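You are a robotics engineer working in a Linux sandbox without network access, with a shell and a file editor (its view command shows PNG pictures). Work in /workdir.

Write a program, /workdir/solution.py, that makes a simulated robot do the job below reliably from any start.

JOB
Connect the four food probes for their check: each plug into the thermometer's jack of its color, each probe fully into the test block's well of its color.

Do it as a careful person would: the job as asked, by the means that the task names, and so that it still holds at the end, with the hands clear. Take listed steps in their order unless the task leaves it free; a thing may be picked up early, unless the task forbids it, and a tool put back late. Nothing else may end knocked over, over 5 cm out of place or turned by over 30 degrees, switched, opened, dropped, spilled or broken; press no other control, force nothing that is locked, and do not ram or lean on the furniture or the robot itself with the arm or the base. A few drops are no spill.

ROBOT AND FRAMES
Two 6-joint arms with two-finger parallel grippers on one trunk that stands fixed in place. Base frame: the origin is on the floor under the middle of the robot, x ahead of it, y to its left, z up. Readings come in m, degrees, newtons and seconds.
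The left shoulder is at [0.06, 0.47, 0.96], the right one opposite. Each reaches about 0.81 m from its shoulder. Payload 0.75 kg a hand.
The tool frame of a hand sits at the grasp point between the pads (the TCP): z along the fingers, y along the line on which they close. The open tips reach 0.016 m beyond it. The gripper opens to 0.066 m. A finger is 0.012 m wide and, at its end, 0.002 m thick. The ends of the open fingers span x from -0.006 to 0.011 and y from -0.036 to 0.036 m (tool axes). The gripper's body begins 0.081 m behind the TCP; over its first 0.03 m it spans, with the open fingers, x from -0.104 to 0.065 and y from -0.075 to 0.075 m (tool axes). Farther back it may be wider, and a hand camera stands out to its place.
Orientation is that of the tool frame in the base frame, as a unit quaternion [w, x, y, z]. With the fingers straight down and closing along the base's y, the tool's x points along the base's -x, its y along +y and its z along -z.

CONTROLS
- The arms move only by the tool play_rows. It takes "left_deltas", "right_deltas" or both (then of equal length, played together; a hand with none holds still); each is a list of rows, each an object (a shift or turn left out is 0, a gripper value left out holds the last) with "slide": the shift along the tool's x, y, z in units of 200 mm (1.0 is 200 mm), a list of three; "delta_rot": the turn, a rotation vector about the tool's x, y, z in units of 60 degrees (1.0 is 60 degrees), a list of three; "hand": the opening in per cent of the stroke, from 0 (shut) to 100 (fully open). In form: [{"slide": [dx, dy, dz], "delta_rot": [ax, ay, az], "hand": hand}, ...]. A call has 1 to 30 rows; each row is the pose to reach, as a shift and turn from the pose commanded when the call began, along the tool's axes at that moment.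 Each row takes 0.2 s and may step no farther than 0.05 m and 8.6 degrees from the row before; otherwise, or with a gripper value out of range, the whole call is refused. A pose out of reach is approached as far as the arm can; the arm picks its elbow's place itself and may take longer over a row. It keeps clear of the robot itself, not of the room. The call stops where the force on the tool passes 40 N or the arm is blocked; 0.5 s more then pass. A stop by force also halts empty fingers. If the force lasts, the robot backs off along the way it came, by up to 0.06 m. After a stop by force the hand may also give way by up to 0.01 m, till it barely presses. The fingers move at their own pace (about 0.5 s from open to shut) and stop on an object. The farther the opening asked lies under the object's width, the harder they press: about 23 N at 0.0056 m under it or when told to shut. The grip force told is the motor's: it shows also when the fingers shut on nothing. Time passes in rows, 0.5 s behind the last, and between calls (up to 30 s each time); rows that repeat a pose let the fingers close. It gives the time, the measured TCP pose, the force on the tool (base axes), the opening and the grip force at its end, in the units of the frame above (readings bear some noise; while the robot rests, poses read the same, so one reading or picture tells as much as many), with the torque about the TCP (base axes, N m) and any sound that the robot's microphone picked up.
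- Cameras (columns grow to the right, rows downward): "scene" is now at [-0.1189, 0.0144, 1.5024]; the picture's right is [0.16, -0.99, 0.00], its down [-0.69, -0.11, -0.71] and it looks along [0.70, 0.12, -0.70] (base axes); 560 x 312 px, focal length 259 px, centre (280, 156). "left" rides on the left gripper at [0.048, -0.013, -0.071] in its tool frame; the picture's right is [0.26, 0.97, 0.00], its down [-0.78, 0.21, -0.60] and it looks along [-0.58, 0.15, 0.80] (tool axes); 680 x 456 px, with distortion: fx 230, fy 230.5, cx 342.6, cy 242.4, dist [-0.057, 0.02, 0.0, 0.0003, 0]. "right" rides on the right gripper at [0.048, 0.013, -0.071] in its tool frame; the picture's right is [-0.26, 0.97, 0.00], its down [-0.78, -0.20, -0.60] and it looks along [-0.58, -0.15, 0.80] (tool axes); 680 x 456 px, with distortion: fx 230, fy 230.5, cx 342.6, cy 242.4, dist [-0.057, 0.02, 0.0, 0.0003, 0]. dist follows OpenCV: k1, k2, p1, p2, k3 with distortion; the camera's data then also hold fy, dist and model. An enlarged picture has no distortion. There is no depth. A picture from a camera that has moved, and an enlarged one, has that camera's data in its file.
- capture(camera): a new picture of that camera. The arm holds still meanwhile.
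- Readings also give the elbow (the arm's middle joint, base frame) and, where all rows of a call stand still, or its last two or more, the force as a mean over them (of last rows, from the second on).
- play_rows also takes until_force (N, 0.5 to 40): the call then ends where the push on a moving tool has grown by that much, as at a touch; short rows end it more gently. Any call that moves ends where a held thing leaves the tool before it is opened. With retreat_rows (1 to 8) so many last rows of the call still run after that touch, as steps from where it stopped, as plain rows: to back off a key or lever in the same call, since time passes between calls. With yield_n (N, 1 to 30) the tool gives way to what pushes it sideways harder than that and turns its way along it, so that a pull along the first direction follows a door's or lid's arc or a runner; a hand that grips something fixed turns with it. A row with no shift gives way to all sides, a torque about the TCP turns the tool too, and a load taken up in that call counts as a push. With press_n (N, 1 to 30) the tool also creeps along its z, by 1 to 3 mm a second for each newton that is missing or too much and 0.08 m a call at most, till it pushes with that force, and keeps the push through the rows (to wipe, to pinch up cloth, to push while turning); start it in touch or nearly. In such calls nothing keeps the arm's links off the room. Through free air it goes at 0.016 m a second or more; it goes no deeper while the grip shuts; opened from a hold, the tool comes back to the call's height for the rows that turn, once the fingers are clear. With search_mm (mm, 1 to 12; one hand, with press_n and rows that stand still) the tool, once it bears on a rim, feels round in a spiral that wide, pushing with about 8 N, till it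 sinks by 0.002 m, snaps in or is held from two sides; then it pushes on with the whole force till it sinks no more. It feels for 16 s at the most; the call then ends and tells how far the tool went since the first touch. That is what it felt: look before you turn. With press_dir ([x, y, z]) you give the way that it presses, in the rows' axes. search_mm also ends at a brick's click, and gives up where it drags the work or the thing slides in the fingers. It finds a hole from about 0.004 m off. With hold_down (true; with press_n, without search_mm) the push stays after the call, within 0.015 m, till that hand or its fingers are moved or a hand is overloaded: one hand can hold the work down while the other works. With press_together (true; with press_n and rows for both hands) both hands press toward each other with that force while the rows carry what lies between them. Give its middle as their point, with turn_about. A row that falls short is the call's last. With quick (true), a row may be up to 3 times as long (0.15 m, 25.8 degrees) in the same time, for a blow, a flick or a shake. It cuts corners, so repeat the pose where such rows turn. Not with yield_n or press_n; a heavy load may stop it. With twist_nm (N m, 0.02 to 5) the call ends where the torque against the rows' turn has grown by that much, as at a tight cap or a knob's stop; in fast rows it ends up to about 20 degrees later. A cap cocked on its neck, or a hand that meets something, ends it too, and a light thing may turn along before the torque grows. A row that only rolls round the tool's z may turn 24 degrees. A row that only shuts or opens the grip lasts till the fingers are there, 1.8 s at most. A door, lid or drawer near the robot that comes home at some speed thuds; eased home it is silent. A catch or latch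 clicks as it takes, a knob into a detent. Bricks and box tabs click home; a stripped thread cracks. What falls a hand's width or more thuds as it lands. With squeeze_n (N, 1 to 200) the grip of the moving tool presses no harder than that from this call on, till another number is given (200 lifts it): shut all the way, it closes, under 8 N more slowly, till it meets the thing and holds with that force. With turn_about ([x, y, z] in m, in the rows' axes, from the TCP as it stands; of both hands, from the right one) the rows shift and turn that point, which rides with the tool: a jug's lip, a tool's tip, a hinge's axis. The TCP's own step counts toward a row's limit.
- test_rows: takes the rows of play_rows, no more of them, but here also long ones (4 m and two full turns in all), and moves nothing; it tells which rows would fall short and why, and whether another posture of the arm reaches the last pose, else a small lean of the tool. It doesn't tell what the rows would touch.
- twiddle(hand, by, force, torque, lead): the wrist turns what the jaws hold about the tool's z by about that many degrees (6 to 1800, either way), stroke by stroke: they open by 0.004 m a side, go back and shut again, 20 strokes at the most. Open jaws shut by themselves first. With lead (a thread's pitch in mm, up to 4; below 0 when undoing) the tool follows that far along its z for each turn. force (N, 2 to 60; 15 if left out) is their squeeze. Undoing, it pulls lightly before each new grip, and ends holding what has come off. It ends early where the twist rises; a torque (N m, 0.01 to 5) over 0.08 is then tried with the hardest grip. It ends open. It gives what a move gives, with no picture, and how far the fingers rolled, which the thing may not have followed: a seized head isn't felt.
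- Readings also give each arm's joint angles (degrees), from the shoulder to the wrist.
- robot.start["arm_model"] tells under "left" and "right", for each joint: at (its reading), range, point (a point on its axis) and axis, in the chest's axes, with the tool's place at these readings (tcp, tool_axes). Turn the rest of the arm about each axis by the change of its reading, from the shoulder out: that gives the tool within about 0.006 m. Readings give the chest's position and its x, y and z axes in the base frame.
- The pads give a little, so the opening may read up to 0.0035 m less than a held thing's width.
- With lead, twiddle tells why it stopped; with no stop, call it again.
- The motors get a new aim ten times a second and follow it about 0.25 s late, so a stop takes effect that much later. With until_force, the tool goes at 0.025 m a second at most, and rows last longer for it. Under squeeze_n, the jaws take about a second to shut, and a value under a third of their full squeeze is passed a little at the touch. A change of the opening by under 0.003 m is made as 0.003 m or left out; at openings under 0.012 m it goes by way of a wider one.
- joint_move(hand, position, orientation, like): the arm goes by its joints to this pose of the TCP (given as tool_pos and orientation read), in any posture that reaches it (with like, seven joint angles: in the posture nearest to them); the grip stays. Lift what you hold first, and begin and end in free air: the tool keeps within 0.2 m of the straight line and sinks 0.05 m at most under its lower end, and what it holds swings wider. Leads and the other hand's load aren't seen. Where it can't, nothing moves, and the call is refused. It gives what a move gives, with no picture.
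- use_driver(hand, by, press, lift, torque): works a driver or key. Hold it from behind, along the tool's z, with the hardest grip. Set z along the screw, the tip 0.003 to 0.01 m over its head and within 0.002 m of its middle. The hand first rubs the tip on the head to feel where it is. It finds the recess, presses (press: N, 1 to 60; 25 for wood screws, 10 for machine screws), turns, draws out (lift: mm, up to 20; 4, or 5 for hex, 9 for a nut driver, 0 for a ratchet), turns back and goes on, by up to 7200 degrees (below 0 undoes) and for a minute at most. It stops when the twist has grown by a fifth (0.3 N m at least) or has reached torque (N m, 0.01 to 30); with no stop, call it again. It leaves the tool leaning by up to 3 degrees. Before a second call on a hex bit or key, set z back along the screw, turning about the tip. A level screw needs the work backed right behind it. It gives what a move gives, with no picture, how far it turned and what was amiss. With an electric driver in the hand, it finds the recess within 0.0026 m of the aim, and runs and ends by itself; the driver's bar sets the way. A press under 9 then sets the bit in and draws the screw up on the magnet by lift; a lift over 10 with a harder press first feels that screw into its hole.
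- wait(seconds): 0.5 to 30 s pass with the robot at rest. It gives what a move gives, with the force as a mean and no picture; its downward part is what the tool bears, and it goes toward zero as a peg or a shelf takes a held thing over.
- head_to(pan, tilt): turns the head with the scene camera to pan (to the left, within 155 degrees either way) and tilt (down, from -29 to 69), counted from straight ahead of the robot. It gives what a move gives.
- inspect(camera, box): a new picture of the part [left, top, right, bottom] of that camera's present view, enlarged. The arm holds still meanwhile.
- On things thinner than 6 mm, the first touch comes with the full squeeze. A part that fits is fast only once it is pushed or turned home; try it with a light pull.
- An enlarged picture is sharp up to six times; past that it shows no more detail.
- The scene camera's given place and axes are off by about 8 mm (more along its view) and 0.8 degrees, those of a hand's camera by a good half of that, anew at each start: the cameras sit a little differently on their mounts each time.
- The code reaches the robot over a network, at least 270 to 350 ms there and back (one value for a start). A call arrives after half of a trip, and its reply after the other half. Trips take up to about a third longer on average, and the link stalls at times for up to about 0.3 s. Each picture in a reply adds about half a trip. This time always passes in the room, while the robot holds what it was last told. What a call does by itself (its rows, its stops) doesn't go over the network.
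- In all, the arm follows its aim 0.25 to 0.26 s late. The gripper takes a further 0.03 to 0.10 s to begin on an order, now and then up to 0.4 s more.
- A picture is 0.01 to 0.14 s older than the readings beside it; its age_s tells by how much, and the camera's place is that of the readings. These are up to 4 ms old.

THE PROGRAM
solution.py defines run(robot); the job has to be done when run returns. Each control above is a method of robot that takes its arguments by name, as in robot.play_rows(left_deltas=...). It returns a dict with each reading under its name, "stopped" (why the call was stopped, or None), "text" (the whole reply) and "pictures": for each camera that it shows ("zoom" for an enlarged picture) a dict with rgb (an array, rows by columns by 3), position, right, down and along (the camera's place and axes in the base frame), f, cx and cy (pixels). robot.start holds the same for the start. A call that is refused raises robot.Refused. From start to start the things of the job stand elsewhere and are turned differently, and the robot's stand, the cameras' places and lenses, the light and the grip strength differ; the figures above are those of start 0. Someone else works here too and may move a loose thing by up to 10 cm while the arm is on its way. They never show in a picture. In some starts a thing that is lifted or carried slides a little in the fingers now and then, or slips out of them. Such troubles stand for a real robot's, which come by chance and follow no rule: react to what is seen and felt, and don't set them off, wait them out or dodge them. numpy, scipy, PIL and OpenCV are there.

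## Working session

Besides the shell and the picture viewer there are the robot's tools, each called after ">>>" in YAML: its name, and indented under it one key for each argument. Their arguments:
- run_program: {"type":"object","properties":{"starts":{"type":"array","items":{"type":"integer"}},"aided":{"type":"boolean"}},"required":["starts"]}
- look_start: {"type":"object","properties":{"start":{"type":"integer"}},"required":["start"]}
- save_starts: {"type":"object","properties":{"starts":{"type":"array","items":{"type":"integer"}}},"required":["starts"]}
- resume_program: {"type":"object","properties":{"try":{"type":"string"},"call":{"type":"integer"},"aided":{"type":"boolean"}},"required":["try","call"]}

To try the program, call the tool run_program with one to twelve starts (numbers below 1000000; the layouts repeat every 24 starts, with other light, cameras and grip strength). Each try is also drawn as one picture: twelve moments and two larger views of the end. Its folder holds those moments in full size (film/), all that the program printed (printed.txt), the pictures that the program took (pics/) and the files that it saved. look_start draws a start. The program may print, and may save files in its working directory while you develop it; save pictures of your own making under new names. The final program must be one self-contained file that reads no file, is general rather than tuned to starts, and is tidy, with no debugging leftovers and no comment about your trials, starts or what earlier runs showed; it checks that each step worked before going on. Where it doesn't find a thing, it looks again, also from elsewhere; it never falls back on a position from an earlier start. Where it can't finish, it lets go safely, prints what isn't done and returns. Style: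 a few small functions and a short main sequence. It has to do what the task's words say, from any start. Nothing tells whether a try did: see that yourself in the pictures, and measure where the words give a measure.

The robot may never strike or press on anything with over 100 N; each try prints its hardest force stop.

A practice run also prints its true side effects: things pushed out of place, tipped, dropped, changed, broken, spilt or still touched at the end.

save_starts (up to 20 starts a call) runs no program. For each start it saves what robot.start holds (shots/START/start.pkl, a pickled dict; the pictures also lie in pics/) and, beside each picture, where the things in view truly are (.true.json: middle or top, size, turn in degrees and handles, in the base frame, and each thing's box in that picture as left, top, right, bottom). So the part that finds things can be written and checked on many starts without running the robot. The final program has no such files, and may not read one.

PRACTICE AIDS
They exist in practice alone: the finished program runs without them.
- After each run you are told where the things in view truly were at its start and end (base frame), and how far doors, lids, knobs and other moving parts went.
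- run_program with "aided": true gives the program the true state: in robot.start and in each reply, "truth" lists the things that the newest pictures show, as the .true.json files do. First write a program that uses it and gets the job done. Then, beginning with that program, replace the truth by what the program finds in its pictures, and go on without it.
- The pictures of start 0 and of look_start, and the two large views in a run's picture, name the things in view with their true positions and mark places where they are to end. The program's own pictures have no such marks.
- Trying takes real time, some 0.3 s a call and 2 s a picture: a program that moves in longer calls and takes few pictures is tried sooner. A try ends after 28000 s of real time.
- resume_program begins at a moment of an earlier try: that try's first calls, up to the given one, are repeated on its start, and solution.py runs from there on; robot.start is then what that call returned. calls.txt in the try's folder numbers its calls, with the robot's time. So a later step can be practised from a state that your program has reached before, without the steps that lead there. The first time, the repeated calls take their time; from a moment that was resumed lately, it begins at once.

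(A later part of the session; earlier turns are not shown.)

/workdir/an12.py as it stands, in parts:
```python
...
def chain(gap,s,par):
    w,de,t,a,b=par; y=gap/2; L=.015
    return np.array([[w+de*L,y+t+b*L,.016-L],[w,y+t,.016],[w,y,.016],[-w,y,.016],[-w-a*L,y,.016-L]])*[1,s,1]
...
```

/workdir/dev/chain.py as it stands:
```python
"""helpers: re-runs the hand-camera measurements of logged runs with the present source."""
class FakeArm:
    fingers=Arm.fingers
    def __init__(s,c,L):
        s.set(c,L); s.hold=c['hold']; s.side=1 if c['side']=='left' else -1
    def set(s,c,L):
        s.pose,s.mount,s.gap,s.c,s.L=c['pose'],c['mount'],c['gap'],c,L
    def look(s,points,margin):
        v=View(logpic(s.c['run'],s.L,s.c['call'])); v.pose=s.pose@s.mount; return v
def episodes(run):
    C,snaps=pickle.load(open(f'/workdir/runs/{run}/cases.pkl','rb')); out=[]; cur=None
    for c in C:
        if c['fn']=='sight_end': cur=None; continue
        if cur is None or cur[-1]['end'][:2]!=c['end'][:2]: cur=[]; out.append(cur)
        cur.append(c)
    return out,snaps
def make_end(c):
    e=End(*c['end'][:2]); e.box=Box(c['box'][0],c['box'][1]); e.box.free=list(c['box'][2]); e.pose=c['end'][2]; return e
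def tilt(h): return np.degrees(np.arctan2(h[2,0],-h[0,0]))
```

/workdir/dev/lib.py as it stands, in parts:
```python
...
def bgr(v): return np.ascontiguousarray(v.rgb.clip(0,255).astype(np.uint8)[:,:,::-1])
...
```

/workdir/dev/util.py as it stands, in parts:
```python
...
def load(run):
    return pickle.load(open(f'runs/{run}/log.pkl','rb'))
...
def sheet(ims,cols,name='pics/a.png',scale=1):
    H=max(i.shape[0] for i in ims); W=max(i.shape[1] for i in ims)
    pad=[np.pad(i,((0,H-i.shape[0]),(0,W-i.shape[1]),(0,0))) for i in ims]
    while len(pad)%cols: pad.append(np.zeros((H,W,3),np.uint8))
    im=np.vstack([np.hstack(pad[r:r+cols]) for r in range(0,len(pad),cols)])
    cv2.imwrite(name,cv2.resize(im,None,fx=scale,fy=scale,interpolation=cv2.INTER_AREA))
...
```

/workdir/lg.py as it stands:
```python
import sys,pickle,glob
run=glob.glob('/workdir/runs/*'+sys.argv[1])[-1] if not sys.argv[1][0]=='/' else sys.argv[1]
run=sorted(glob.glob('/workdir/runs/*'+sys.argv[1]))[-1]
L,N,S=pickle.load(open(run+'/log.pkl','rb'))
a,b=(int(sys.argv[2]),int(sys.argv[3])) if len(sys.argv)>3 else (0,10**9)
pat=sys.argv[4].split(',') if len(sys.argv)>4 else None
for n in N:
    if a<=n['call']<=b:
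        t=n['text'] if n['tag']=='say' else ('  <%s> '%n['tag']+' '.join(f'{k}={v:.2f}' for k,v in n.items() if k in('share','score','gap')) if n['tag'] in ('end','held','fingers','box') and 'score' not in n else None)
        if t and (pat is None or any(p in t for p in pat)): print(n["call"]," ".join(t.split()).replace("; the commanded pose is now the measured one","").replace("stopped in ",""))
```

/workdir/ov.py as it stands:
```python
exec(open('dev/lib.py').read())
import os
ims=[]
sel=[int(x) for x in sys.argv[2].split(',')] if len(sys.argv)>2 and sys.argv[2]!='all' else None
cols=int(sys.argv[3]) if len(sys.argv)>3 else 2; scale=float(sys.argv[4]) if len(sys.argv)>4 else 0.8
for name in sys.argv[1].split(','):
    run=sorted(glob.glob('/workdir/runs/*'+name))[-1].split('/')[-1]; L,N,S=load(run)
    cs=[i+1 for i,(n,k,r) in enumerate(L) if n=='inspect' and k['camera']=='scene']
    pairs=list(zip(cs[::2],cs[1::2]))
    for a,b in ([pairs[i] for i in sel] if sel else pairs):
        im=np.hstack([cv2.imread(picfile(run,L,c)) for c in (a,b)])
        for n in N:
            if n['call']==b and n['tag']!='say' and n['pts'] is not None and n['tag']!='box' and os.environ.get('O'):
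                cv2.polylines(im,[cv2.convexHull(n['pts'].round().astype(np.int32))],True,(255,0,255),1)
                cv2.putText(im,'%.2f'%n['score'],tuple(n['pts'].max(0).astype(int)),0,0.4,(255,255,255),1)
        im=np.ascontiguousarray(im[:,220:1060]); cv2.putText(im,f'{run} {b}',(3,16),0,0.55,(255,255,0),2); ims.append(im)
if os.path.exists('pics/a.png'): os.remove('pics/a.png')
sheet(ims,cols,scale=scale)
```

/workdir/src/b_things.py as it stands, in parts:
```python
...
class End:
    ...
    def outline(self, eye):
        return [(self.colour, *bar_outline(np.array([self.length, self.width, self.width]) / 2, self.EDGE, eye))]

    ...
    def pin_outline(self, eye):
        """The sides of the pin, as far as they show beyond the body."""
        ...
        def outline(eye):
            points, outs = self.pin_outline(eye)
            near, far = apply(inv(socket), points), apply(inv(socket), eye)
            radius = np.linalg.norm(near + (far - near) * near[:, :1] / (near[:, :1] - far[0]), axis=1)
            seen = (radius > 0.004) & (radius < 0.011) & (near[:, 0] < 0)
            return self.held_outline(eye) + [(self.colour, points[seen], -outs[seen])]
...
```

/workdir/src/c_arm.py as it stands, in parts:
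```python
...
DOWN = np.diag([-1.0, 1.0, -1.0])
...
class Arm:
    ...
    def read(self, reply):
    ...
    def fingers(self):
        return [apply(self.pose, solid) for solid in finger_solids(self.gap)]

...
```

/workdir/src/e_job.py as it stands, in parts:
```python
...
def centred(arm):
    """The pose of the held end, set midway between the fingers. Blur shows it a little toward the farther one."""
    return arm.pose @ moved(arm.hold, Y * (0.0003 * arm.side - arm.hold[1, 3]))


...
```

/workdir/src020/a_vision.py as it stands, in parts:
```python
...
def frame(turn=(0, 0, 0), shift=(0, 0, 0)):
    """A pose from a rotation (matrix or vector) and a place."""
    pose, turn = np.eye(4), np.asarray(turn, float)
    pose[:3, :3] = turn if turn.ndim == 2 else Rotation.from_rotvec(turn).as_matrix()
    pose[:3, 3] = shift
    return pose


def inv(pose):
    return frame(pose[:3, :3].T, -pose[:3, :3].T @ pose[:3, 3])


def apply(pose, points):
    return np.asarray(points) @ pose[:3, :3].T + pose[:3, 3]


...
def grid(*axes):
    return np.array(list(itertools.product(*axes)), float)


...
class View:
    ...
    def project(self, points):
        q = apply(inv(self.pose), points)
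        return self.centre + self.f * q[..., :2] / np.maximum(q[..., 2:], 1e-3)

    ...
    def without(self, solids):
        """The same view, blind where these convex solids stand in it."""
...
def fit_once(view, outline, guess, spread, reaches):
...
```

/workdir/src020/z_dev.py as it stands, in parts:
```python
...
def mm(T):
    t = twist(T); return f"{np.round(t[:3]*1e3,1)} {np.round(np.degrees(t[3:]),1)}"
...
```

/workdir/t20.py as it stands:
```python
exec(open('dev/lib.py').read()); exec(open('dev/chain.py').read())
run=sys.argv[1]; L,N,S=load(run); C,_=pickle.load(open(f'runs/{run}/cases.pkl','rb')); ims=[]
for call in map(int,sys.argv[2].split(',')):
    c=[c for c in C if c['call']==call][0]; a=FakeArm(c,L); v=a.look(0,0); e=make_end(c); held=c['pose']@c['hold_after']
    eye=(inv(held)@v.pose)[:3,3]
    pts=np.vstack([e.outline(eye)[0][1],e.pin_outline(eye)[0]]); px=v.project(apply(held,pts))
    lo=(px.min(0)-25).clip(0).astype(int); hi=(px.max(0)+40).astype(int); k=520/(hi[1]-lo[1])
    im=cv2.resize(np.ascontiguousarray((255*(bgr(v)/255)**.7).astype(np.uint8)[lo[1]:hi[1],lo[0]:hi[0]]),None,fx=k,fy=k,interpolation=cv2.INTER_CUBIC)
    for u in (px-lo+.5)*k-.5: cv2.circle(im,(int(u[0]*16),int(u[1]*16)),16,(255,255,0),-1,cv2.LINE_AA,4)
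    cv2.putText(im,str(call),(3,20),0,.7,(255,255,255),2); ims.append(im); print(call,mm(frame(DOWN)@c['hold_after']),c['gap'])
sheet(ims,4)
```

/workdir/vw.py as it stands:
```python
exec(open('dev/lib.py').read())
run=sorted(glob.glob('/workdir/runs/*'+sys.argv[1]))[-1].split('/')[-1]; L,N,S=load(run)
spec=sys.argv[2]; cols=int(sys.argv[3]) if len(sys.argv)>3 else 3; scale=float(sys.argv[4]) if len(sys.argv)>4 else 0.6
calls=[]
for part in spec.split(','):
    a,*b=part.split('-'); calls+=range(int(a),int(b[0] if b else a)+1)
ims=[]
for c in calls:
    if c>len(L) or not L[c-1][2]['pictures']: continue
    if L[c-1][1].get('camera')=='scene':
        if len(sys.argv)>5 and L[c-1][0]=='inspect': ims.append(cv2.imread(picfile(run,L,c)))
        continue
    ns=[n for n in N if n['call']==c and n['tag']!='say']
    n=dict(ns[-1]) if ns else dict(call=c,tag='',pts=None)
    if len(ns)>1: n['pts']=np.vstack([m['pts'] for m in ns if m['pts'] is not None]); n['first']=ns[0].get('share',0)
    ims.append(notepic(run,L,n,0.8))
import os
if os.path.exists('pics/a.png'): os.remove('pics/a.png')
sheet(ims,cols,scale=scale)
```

View /workdir/pics/a.png

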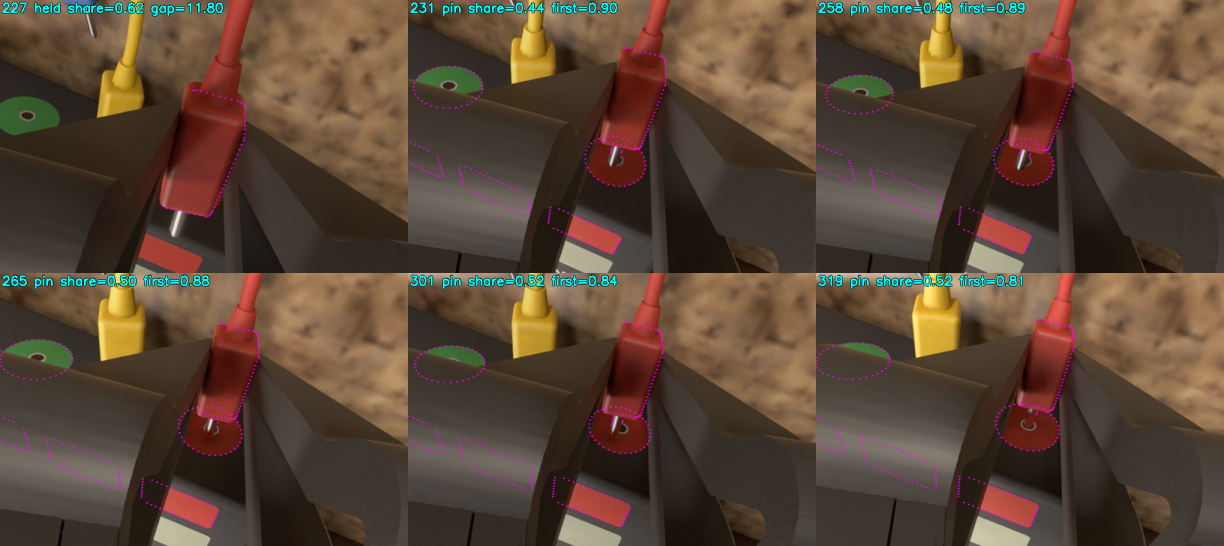

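```bash
cd /workdir && grep -n "sorted" dev/replay.py; sed -i "s/sorted(f for f in glob.glob(\(.*\)) if not \(.*\)startswith('000'))/sorted((f for f in glob.glob(\1) if not \2startswith('000')),key=lambda f:int(f.split('\/')[-1].split('_')[0]))/" dev/replay.py; grep -n "sorted" dev/replay.py; rm -f pics/a.png; python3 dev/cases.py 021_start64; python3 t20.py 021_start64 224,227,229,258
```

```text
10:        s.files = sorted(f for f in glob.glob(f'/workdir/runs/{run}/pics/*.png') if not f.split('/')[-1].startswith('000'))
10:        s.files = sorted((f for f in glob.glob(f'/workdir/runs/{run}/pics/*.png') if not f.split('/')[-1].startswith('000')),key=lambda f:int(f.split('/')[-1].split('_')[0]))
224 [  7.56   1.48 -15.59] [ 0.32 15.46 -1.06] 0.0121
227 [  5.96   0.97 -13.5 ] [ 0.28 13.87 -0.74] 0.0118
229 [  4.93   0.8  -11.97] [ 0.24 13.94 -0.11] 0.0118
258 [  4.08   0.57 -13.29] [-0.17 10.8   0.81] 0.0118
```

View /workdir/pics/a.png

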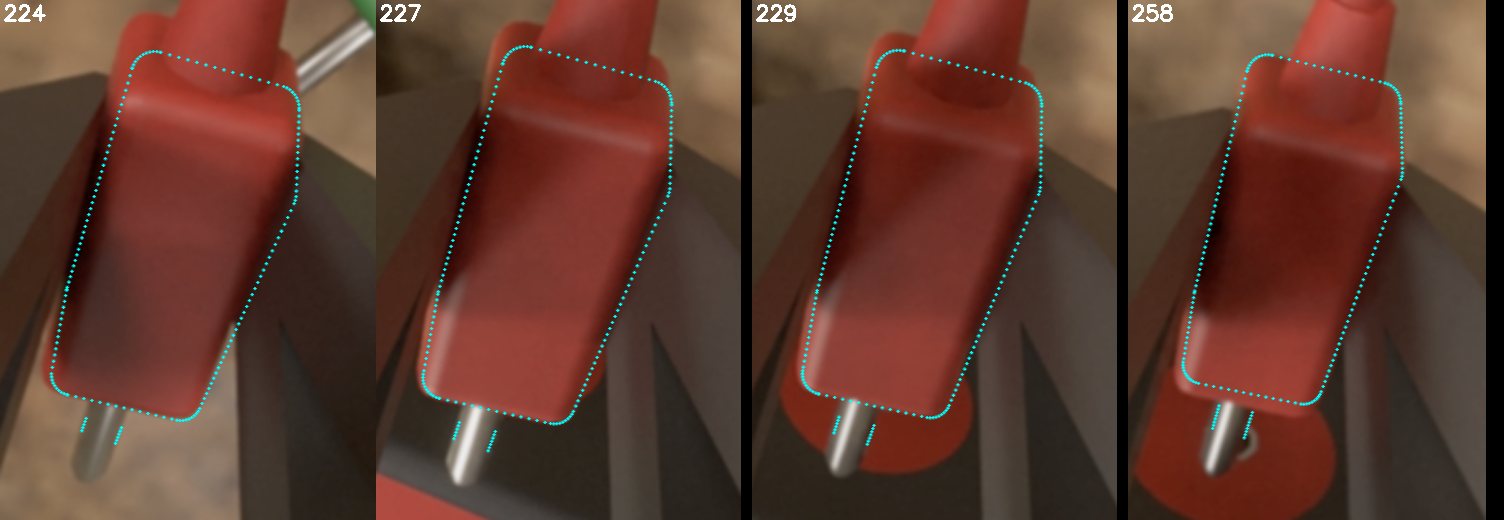

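```bash
cd /workdir && python3 dev/cases.py 021_start50; cat > t21.py <<'EOF'
exec(open('dev/lib.py').read()); exec(open('dev/chain.py').read())
run=sys.argv[1]; L,N,S=load(run); C,_=pickle.load(open(f'runs/{run}/cases.pkl','rb')); ims=[]
def crop(v,e,held,txt):
    eye=(inv(held)@v.pose)[:3,3]
    pts=np.vstack([e.outline(eye)[0][1],e.pin_outline(eye)[0]]); px=v.project(apply(held,pts))
    lo=(px.min(0)-25).clip(0).astype(int); hi=(px.max(0)+40).astype(int); k=420/(hi[1]-lo[1])
    im=(255*(bgr(v)/255)**.7); im[v.clear<.5]*=[1.4,1,1]
    im=cv2.resize(np.ascontiguousarray(im.clip(0,255).astype(np.uint8)[lo[1]:hi[1],lo[0]:hi[0]]),None,fx=k,fy=k,interpolation=cv2.INTER_CUBIC)
    for u in (px-lo+.5)*k-.5: cv2.circle(im,(int(u[0]*16),int(u[1]*16)),14,(255,255,0),-1,cv2.LINE_AA,4)
    cv2.putText(im,txt,(3,20),0,.6,(255,255,255),2); return im
for call in map(int,sys.argv[2].split(',')):
    c=[c for c in C if c['call']==call][0]; a=FakeArm(c,L); v=a.look(0,0); e=make_end(c); held=centred(a)
    v=v.without([a.fingers()[a.side<0]])
    print(call,'prior',mm(frame(DOWN)@c['hold']))
    guesses=[held @ frame(Y * tilt, [x, 0, z]) for x, z, tilt in grid((0, -0.005, 0.005), (0, -0.004, 0.004), (0, -0.2, 0.2))]
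    for ys in (0.0001,0.0005):
        R=[fit_once(v,e.outline,g,np.array([.005,ys,.005,.01,.08,.01]),(16,9,5,3,3)) for g in guesses]; R.sort(key=lambda r:-r[2])
        print('  ',ys,[(mm(frame(DOWN)@inv(a.pose)@r[0]),round(r[1],2)) for r in R[:10:9]])
        if ys==0.0001: ims.append(crop(v,e,R[0][0],str(call)))
sheet(ims,5)
EOF
python3 t21.py 021_start64 224,227,78,81,183,186,367,370,573,576 | sed 's/  */ /g;s/np.float64//g'
```

```text
224 prior [ 3.21 0.81 -12. ] [ 0.24 5.93 -0.73]
 0.0001 [('[ 3.86 0.26 -11.93] [ 0.13 6.36 -0.67]', (0.76)), ('[ 3.91 0.28 -12.07] [ 0.11 5.9 -0.71]', (0.75))]
 0.0005 [('[ 3.8 0.23 -11.8 ] [ 0.11 6.76 -0.65]', (0.77)), ('[ 3.52 0.13 -11.01] [ 0.17 9.54 -0.46]', (0.73))]
227 prior [ 7.56 1.48 -15.59] [ 0.32 15.46 -1.06]
 0.0001 [('[ 3.98 0.3 -12.07] [ 0.18 6.3 -0.45]', (0.69)), ('[ 4.55 0.34 -10.45] [ 0.39 19.47 -0.32]', (0.55))]
 0.0005 [('[ 3.66 0.15 -11.34] [ 0.05 8.06 -0.28]', (0.76)), ('[ 2.53 -0.06 -8.76] [ 0.16 13.88 -0.41]', (0.57))]
78 prior [ 0.22 -0.17 -14.29] [ 0.53 33.45 0.1 ]
 0.0001 [('[ 1.37 -0.35 -13.98] [ 0.29 37.44 0.13]', (0.87)), ('[ 1.37 -0.35 -13.99] [ 0.35 37.3 0.14]', (0.86))]
 0.0005 [('[ 1.57 -0.46 -14.43] [ 0.38 37.01 0.05]', (0.87)), ('[ 1.66 -0.5 -14.62] [ 0.44 36.79 0.08]', (0.86))]
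81 prior [ 5.69 -2.17 -21.82] [ 0.48 33.81 0.71]
 0.0001 [('[ 1.72 -0.47 -14.56] [ 0.28 37.18 0.53]', (0.61)), ('[ 1.05 -0.42 -16.12] [ 0.35 45.16 0.85]', (0.38))]
 0.0005 [('[ 2.53 -0.65 -15.68] [ 0.35 37.52 0.15]', (0.7)), ('[ 6.32 -1.2 -24.01] [ 0.51 28.87 0.8 ]', (0.44))]
183 prior [ -0.55 0.73 -12.69] [ 0.33 18.38 -0.11]
 0.0001 [('[ 0.28 0.26 -12.46] [ 0.3 18.15 -0.35]', (0.88)), ('[ 0.26 0.25 -12.36] [ 0.33 18.68 -0.28]', (0.87))]
 0.0005 [('[ 0.19 0.2 -12.25] [ 0.28 18.42 -0.37]', (0.87)), ('[ 0.04 0.14 -11.85] [ 0.41 19.29 -0.28]', (0.86))]
186 prior [ 5.21 1.66 -19.68] [ 0.28 19.38 -0.22]
 0.0001 [('[ 0.12 0.22 -12.45] [ 0.4 16.33 0.04]', (0.74)), ('[ 0.24 0.27 -12.78] [ 0.27 15.4 -0.1 ]', (0.73))]
 0.0005 [('[ -0.06 0.06 -12.03] [ 0.27 16.67 -0.22]', (0.79)), ('[ -0.23 -0.05 -11.53] [ 0.49 18.01 -0.26]', (0.77))]
367 prior [ 5.45 0.93 -17.25] [-0.09 21.24 0.23]
 0.0001 [('[ 4.74 -0.35 -15.01] [-0.11 25.24 -0. ]', (0.79)), ('[ 4.8 -0.36 -15.13] [-0.13 24.92 0.08]', (0.76))]
 0.0005 [('[ 5.26 -0.58 -16.11] [ 0.05 23.63 0.11]', (0.8)), ('[ 4.78 -0.39 -15.09] [-0.18 25.25 -0.02]', (0.76))]
370 prior [ 4.75 -0.29 -14.9 ] [-0.09 24.37 0.21]
 0.0001 [('[ 4.83 -0.39 -15.23] [-0.04 24.73 0.16]', (0.78)), ('[ 4.64 -0.34 -14.83] [-0.07 25.41 0.08]', (0.76))]
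 0.0005 [('[ 5.39 -0.63 -16.39] [ 0.07 23.36 0.23]', (0.79)), ('[ 5.04 -0.5 -15.67] [-0.09 24.37 0.08]', (0.79))]
573 prior [ 9.55 0.94 -14.12] [ 0.27 14.95 -0.11]
 0.0001 [('[ 9.69 0.4 -14.75] [ 0.01 13.8 0.28]', (0.64)), ('[ 8.63 0.29 -12.65] [ 0.27 17.95 -0.27]', (0.62))]
 0.0005 [('[ 10.68 0.79 -16.73] [ 0.13 9.83 -0.17]', (0.58)), ('[ 9.95 0.58 -15.27] [ 0.18 13.23 0.01]', (0.61))]
576 prior [ 10.73 0.8 -16.84] [ 0.04 9.64 -0.12]
 0.0001 [('[ 8.73 0.32 -12.84] [ 0.03 17.33 -0.15]', (0.6)), ('[ 8.82 0.35 -13.02] [-0.07 16.81 -0.23]', (0.58))]
 0.0005 [('[ 9.45 0.63 -14.24] [-0.07 14.87 -0.4 ]', (0.59)), ('[ 9. 0.48 -13.37] [-0.02 16.46 -0.17]', (0.6))]
```

View /workdir/pics/a.png

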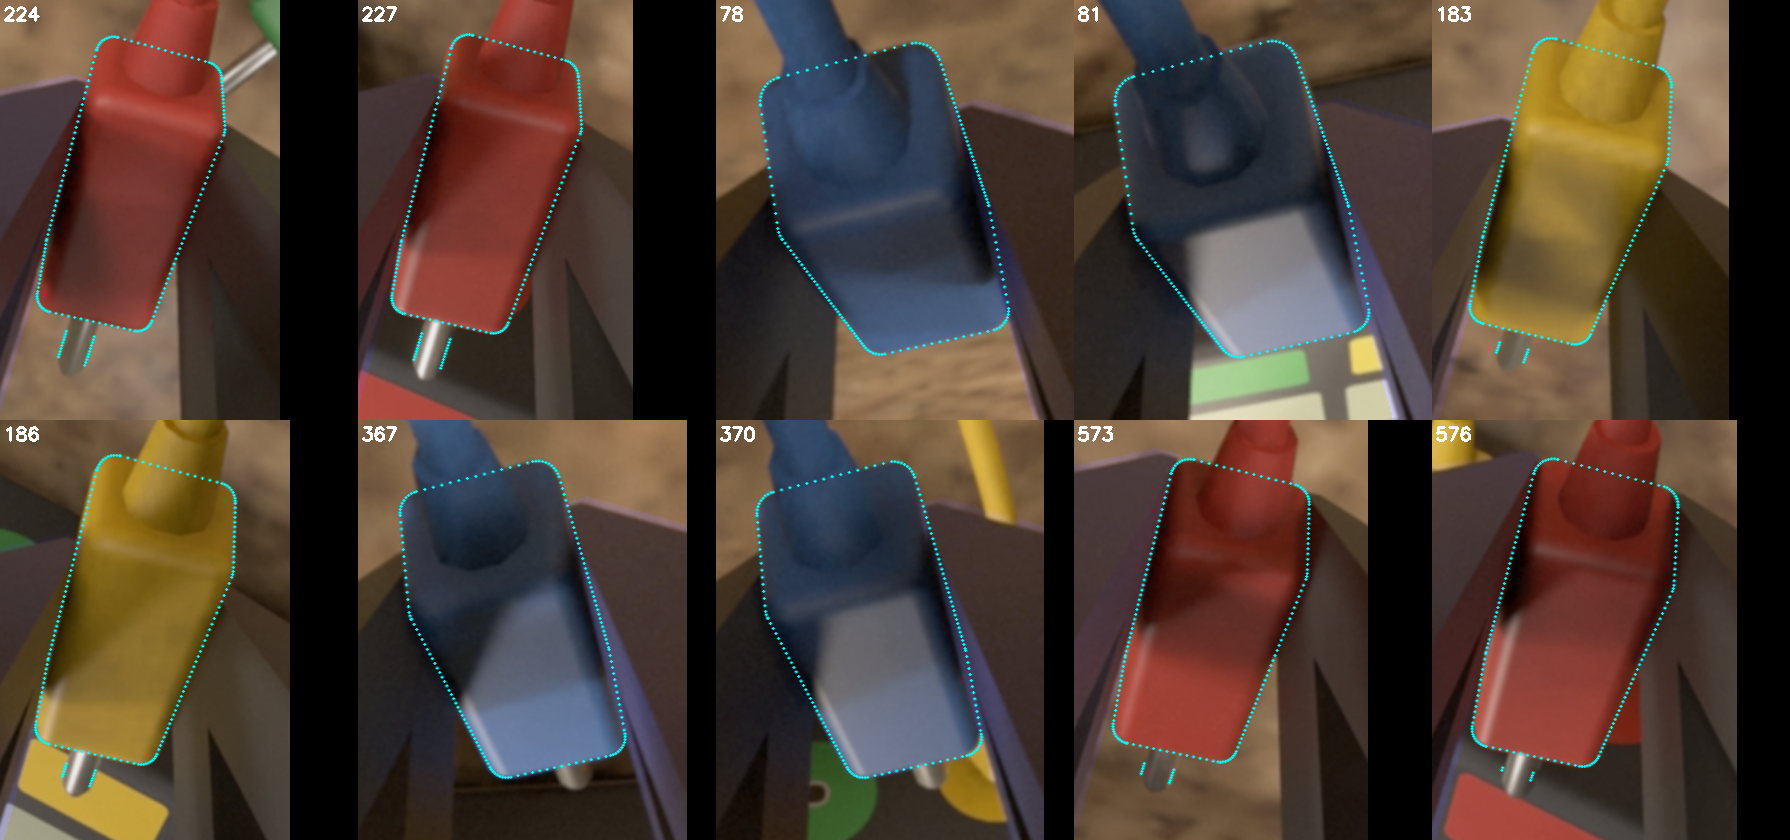

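```bash
cd /workdir && python3 - <<'EOF'
import pickle,numpy as np,glob
L,N,S=pickle.load(open('runs/021_start64/log.pkl','rb'))
for i in (28,29,30,31,51,52,53,54,55):
    r=L[i-1][2]; print(i,r['time_s'],r['right_ft_force'],r.get('right_mean force'),r['right_joint angles'][0],r['stopped'])
print([l for l in L[52][2]['text'].split('\n') if 'left' not in l])
print(list(L[52][2]))
EOF
python3 lg.py 021_start64 560 636 pin,STOP,ease,miss | cut -c1-100
```

```text
28 40.7 [-19.9, -5.8, -1.1] None 50.3 None
29 42.0 [-17.6, 0.8, 1.5] None 50.4 None
30 43.8 [-0.6, -0.2, 0.3] None 50.4 stopped in row 2 (right hand): the arm was blocked (hand on something outside); the commanded pose is now the measured one
31 45.5 [-5.1, -4.4, -2.1] [-3.84, -3.34, -1.05] 50.9 None
51 78.5 [-20.3, -4.3, -0.1] None 50.5 None
52 79.7 [-22.6, -3.2, -0.5] None 50.5 None
53 81.5 [-1.7, 2.1, -0.8] None 50.5 None
54 84.6 [-0.9, -1.1, -0.9] None 58.1 None
55 85.7 [3.9, 8.1, -0.3] None 59.9 None
['time_s: 81.5', 'right_tool_pos: [0.5214, -0.0001, 0.9634]', 'right_orientation: [0.332, -0.214, 0.916, 0.062]', 'right_ft_force: [-1.7, 2.1, -0.8]', 'right_wrist_torque: [-0.01, 0.05, -0.01]', 'right_finger_gap: 0.0', 'right_grasp_force: 19.9', 'right_joint angles: [50.5, 41.7, 0.0, 53.5, -21.7, 50.6, 32.8]', 'right_elbow: [0.215, -0.282, 1.1442]', "right joints allow a turn about the tool's z of: [140.0, -200.0]", 'chest position: [-0.0001, 0.0001, 0.96]', 'chest axes: [[1.0, 0.0, 0.0001], [0.0, 1.0, 0.0], [-0.0001, 0.0, 1.0]]', 'head pan, tilt: [-0.1, 46.0]', 'stops so far: 1']
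['stopped', 'text', 'time_s', 'left_tool_pos', 'left_orientation', 'left_ft_force', 'left_wrist_torque', 'left_finger_gap', 'left_grasp_force', 'left_joint angles', 'left_elbow', 'right_tool_pos', 'right_orientation', 'right_ft_force', 'right_wrist_torque', 'right_finger_gap', 'right_grasp_force', 'right_joint angles', 'right_elbow', "right joints allow a turn about the tool's z of", 'chest position', 'chest axes', 'head pan, tilt', 'stops so far', 'pictures']
578 pin [-17.8 0.4 23.8] [-10.9 -2.7 1. ] slip [ 1.3 0. -1.4] [ 0. -2.1 0.8] 0.95 0.46
578 miss [ 0. 0.1 11.7]
580 pin [-6. -1.6 5.4] [-10.2 -0.7 0.3] slip [ 0.8 0.2 -1. ] [-0.1 -0.5 0.1] 0.93 0.44
580 miss [ 0. -1.7 0.9]
582 pin [-5.9 0.1 5.3] [-10. -0.4 0.3] slip [ 0.5 0.1 -0.7] [-0. -0.3 0.1] 0.95 0.47
582 miss [ 0. -0.1 0.8]
591 pin [ 1.2 -4.3 -1.5] [-10.3 -0.1 -0.1] slip [-1.5 -0.4 2. ] [-0.2 -0.4 0.1] 0.89 0.45
592 ease [ 3.3 -2.9 -5. ] [ 7.3 -6. 2.1]
595 pin [-6.2 -0.6 5.3] [-10.1 -0.5 0. ] slip [-0. 0.2 -0. ] [-0. -0.4 0.1] 0.91 0.57
595 miss [ 0. -0.8 0.5]
601 pin [ 1.1 -2.2 -0.1] [-10.4 0. 0. ] slip [-0.5 -0.2 0.8] [ 0. -0.2 0.1] 0.93 0.45
602 ease [ 2.4 -2.6 -5.5] [ 8.5 -8.2 2.9]
605 pin [-7.3 -0.7 5.7] [-10.2 0.5 -0.4] slip [-0.4 -0.1 0.6] [-0. 0.2 -0.1] 0.83 0.51
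605 miss [ 0. -1. -0.]
613 pin [ 8.2 0.1 -3.2] [-10.3 0.6 -0.2] slip [ 0.4 0.1 -0.8] [-0.1 -0.1 0.1] 0.99 0.46
614 ease [ 7.5 0.3 -2.2] [ 9.9 -9.2 8.6]
617 pin [3. 1.7 0.8] [-9.3 1.9 0.2] slip [ 0.8 0.2 -1.2] [-0. -0.2 0. ] 0.61 0.42
617 miss [0. 0.8 3.4]
619 pin [ 7.2 -0.1 0. ] [-9.8 -0.1 -1.8] slip [-0.7 -0.3 1.1] [ 0. -0.1 -0. ] 0.97 0.48
619 miss [ 0. -0.6 5.6]
621 pin [ 7.8 0. -0.2] [-9.4 0.8 -1.5] slip [ 0.9 0.3 -1.5] [-0. -0. -0.] 0.97 0.44
621 miss [ 0. -0.5 6.2]
623 pin [6. 0.6 0.7] [-9.3 1.6 -0.9] slip [ 0. -0.1 -0.1] [-0. 0.7 -0.1] 0.72 0.54
623 miss [ 0. -0.1 5.7]
625 pin [ 8.2 -0.3 -0.3] [-9.6 0.8 -1.9] slip [-0.1 -0. -0. ] [-0. 1.1 -0.1] 0.99 0.53
625 miss [ 0. -0.8 6.1]
627 pin [ 7.6 -0.3 1.9] [-9.6 -1. -2.5] slip [-0.4 -0.1 0.4] [-0.1 0.4 -0.2] 0.98 0.43
627 miss [ 0. -0.9 7.4]
```

```bash
cd /workdir && python3 lg.py 021_start64 490 528 end,settle,gap | grep -v "<" | cut -c1-90;python3 lg.py 021_start64 676 710 end,settle,gap | grep -v "<" | cut -c1-90; python3 vw.py 021_start64 125,127,493-499,519-522,679-681,703-705 4 0.5
```

```text
493 end [-0.9 -2.9 -2.2] [ 3. -1.7 2. ]
495 end [-4.3 6.1 4.7] [21.1 -0.7 2.6]
496 settle [-0. -0.8 1.8] [ 0.1 -0. 0.1] [-0.4 1.5 2.1]
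497 settle [1.4 0.5 2.5] [-0.2 0.2 0.2] [2. 2.4 1.2]
498 settle [1.7 0.5 2.7] [-0.1 0.2 -0.2] [1.7 2.1 0.8]
499 settle [ 2.5 -0.6 2.6] [ 0.1 0.6 -0.3] [ 0.6 0.7 -0.6]
500 gap 0.0164
502 settle [ 4.5 -0.6 5.1] [ 0.3 0.6 -0. ] [ 0.7 2.7 -1.5]
503 settle [3.9 1.2 3.6] [-0.4 0.8 -0.1] [ 0. -0.1 -2.8]
504 settle [1.3 0.5 1.3] [-0.1 0.4 0.4] [ 2.2 3. -2. ]
505 settle [-3.2 0.9 -2.2] [-0.1 -0.7 -0.1] [ 2.6 3.7 -1.3]
506 gap 0.0
519 end [ 4.6 -5.2 -6.2] [-0.6 -3.8 4.2]
521 end [-17.5 9.6 18.9] [-1.2 8.6 0.4]
522 settle [ 6. -3.8 14.2] [ 0. 1. -0.2] [4.3 7. 0.5]
523 settle [2.8 2.1 3.3] [ 0.1 0.5 -0.1] [ 4. 6. -0.6]
524 settle [ 1.9 1.9 -0.1] [0.1 0.2 0. ] [ 3.3 6.5 -0.9]
525 gap 0.0
679 end [-8.7 -1.4 7.5] [11.7 2.2 -7.6]
681 end [3.7 1.2 1.1] [ 9.6 -2.3 2.3]
682 settle [ 0.7 0.7 -1.1] [ 0. -0.2 0.1] [ 6.2 10.4 0.6]
683 gap 0.0118
687 settle [-2.7 -0.1 -3.7] [-0.4 -0.7 0.1] [3. 7.9 1. ]
688 settle [-1.4 -0.6 -3.3] [-0.2 -0.3 0.1] [-0.3 -4.8 -1.9]
689 settle [-1.8 -0.4 -4.1] [-0.3 -0.3 0.1] [-2. -5.7 -1.4]
690 settle [-1.3 1.1 -3.5] [-0.2 0.1 0.4] [-1.5 -3.8 0.3]
703 end [-6.7 -0.5 8.2] [ 6.6 -3.6 -2.3]
705 end [ 5. -0.2 -3. ] [15.9 -4.4 2. ]
706 settle [-0.1 0.2 -0.6] [-0.1 -0.2 0.1] [ 3.7 10.2 0.8]
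707 gap 0.0118
```

View /workdir/pics/a.png

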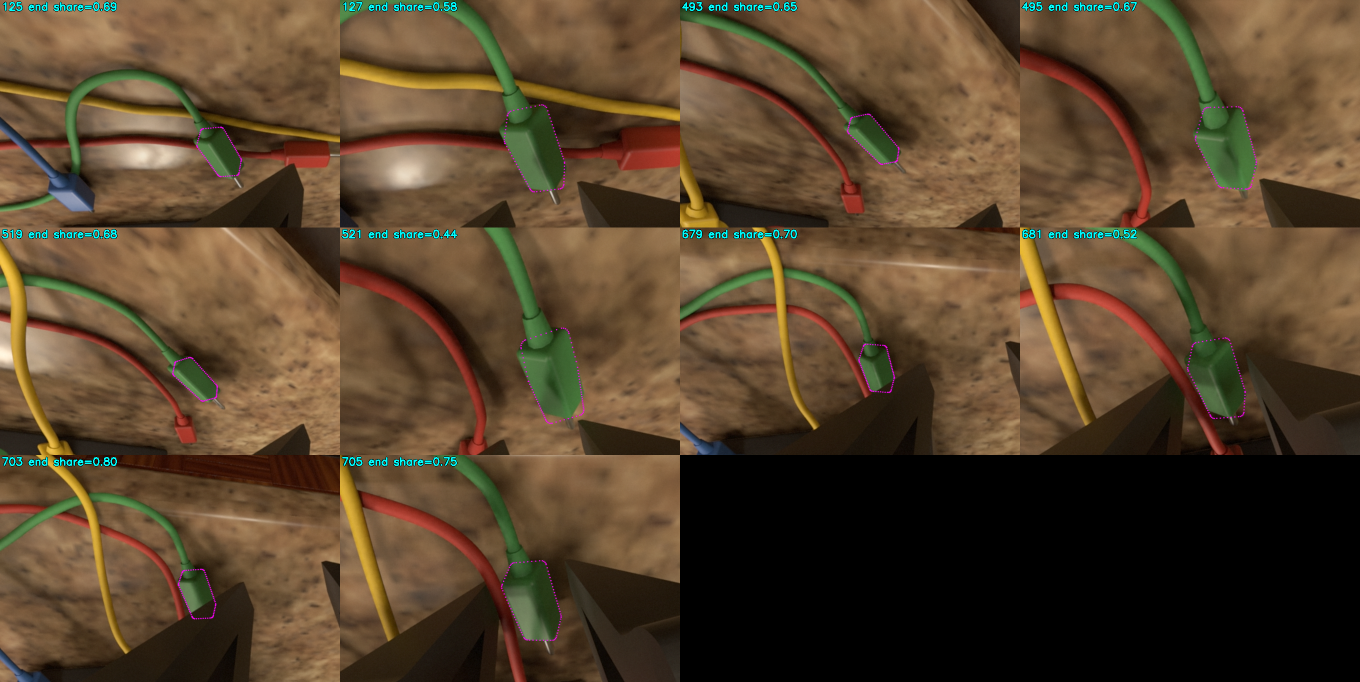

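```bash
cd /workdir && python3 - <<'EOF'
import pickle,numpy as np
L,N,S=pickle.load(open('runs/021_start64/log.pkl','rb'))
for c in (140,448,787): print(c,[(n['tag'],round(float(n['score']),2),np.round(n['pose'][:2,3],2).tolist()) for n in N if n['call']==c and 'score' in n and n['tag'] not in('box','seated')])
cs=[i+1 for i,(n,k,r) in enumerate(L) if n=='inspect' and k['camera']=='scene'][1::2]; print([cs.index(c) for c in (140,448,787)])
EOF
O=1 python3 ov.py 021_start64 5,10,21 1 1.3
```

```text
140 [('green probe', 0.92, [0.46, -0.38]), ('red probe', 0.95, [0.43, -0.42]), ('blue probe', 0.87, [0.38, -0.44]), ('yellow probe', 0.81, [0.42, 0.19]), ('green plug', 0.99, [0.43, 0.04]), ('red plug', 0.98, [0.44, 0.09]), ('blue plug', 0.97, [0.48, -0.05]), ('yellow plug', 0.83, [0.37, -0.31])]
448 [('green probe', 0.81, [0.46, -0.38]), ('red probe', 0.85, [0.43, -0.39]), ('blue probe', 0.85, [0.38, -0.45]), ('yellow probe', 0.95, [0.38, -0.31]), ('green plug', 0.98, [0.4, 0.07]), ('red plug', 0.99, [0.48, 0.08]), ('blue plug', 0.75, [0.5, -0.05])]
787 [('green probe', 0.93, [0.46, -0.38]), ('red probe', 0.89, [0.41, -0.37]), ('blue probe', 0.85, [0.38, -0.45]), ('yellow probe', 0.83, [0.37, -0.31]), ('green plug', 0.68, [0.35, 0.04]), ('red plug', 0.71, [0.28, -0.18])]
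[5, 10, 21]
```

View /workdir/pics/a.png

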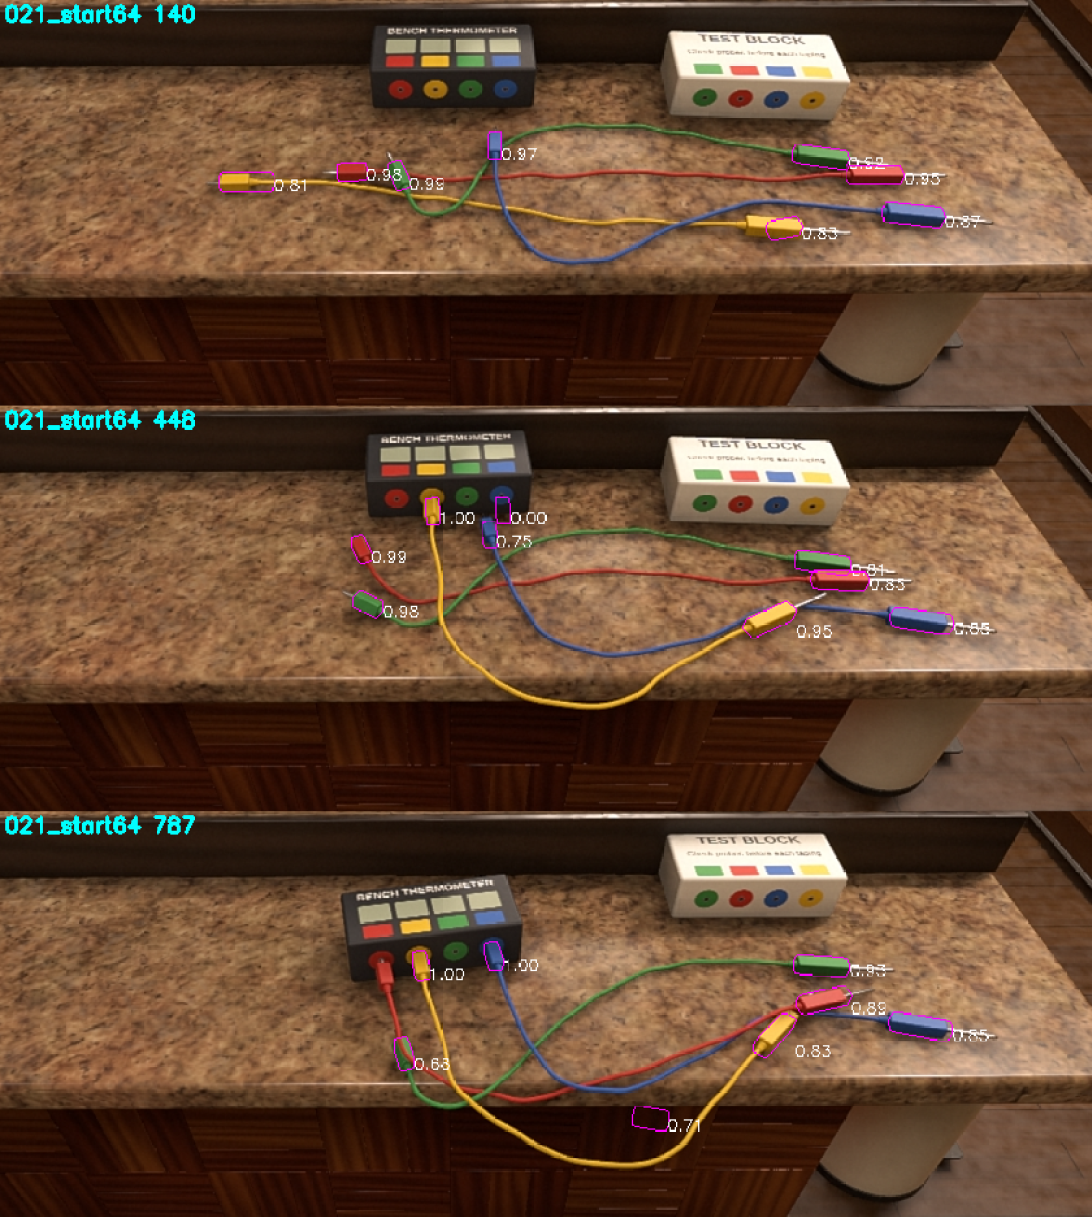

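```bash
cd /workdir && cat > t22.py <<'EOF'
exec(open('dev/lib.py').read())
def P(r,side):
    w,x,y,z=r[side+'_orientation']; return frame(Rotation.from_quat([x,y,z,w]).as_matrix(),r[side+'_tool_pos'])
for run in sorted(glob.glob('runs/02[01]*')+glob.glob('runs/017*')):
    run=run[5:]; L,N,S=load(run); aim={s:P(S,s) for s in ('left','right')}; out=[]; top=0
    for i,(n,k,r) in enumerate(L):
        if n!='play_rows': continue
        s='left' if 'left_deltas' in k else 'right'; row=k[s+'_deltas'][-1]
        aim[s]=aim[s]@frame(np.radians(np.array(row['delta_rot'])*60),np.array(row['slide'])*.2)
        lag=np.linalg.norm((aim[s]-P(r,s))[:3,3])*1e3; F=np.linalg.norm(r[s+'_ft_force'])
        if r['stopped']:
            if not k['quick']: out.append(f'{i+1}:STOP{lag:.0f}')
            aim[s]=P(r,s)
        elif lag>40 and F<7: out.append(f'{i+1}:silent{lag:.0f}'); aim[s]=P(r,s)
        elif lag>top: top,Ft=lag,F
    print(run,out,f'max {top:.0f} at {Ft:.0f}N')
EOF
python3 t22.py
```

```text
017_start51 [] max 48 at 22NTraceback (most recent call last):
  File "/workdir/t22.py", line 12, in <module>
    if not k['quick']: out.append(f'{i+1}:STOP{lag:.0f}')
           ~^^^^^^^^^
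KeyError: 'quick'
```

```bash
cd /workdir && sed -i "s/k\['quick'\]/k.get('quick')/" t22.py && python3 t22.py
```

```text
017_start51 [] max 48 at 22N
017_start52 ['205:STOP30', '354:STOP26', '355:STOP27', '356:STOP27', '357:STOP28', '358:STOP29'] max 56 at 23N
017_start53 ['70:STOP39', '71:STOP39', '72:STOP37'] max 84 at 27N
017_start61 ['30:STOP92'] max 82 at 21N
017_start64 ['31:STOP95', '32:STOP104', '150:STOP37', '151:STOP37', '152:STOP37', '153:STOP37', '154:STOP37', '155:STOP37', '156:STOP34'] max 84 at 19N
017_start67 ['75:STOP45', '76:STOP45', '77:STOP45', '78:STOP45', '79:STOP44', '80:STOP42', '81:STOP41', '82:STOP39', '134:STOP33', '135:STOP33', '136:STOP32', '137:STOP32', '138:STOP31', '139:STOP31', '140:STOP29'] max 66 at 20N
020_start51 [] max 51 at 21N
020_start52 [] max 72 at 21N
020_start61 [] max 69 at 21N
020_start64 ['31:STOP94'] max 84 at 15N
020_start67 [] max 71 at 23N
021_start50 ['598:silent83', '831:silent40', '847:silent41', '854:silent57', '871:silent43', '872:silent85', '882:silent46', '887:silent47', '888:silent100'] max 73 at 23N
021_start64 ['30:STOP92', '53:silent100'] max 89 at 23N
```

```bash
cd /workdir && python3 - <<'EOF'
import pickle,numpy as np,glob
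for run in sorted(glob.glob('runs/02[01]*')+glob.glob('runs/017*')):
  L,N,S=pickle.load(open(run+'/log.pkl','rb')); k=0
  for i,(n,a,r) in enumerate(L):
    t=[l for l in r['text'].split('\n') if 'reach' in l or 'clear' in l]
    if t:
        k+=1
        s='left' if 'left_deltas' in a else 'right'
        if k<4: print(run[5:],i+1,r[s+'_tool_pos'],r[s+'_joint angles'],t[0][t[0].find('can:'):][:200])
  if k: print(k)
print(S['arm_model']['right']['range'])
EOF
```

```text
017_start67 112 [0.3224, 0.1191, 1.0251] [63.6, 52.5, 0.0, 16.7, 7.7, 83.9, -17.2] can: row 6 (row 6: the arm is stretched; short by 0.018 m and 0.0 degrees)
1
021_start50 598 [0.3461, 0.143, 1.0044] [60.6, 55.5, 0.0, 18.0, 15.6, 73.8, -31.2] can: row 1 (row 1: the arm is stretched; short by 0.012 m and 0.0 degrees)
021_start50 615 [0.3377, 0.0954, 1.1062] [59.2, 46.0, 0.0, 15.8, 14.9, 85.1, -28.3] can: row 12 (row 12: the arm is stretched; short by 0.006 m and 1.0 degrees)
021_start50 616 [0.3438, 0.1059, 1.0822] [59.2, 50.0, 0.0, 12.7, 15.0, 84.5, -28.5] can: row 2 (row 2: the arm is stretched; short by 0.009 m and 0.0 degrees)
15
[[-175.0, 175.0], [-104.0, 70.0], [0.0, 0.0], [2.0, 178.0], [-175.0, 175.0], [-105.0, 126.0], [-175.0, 175.0]]
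```

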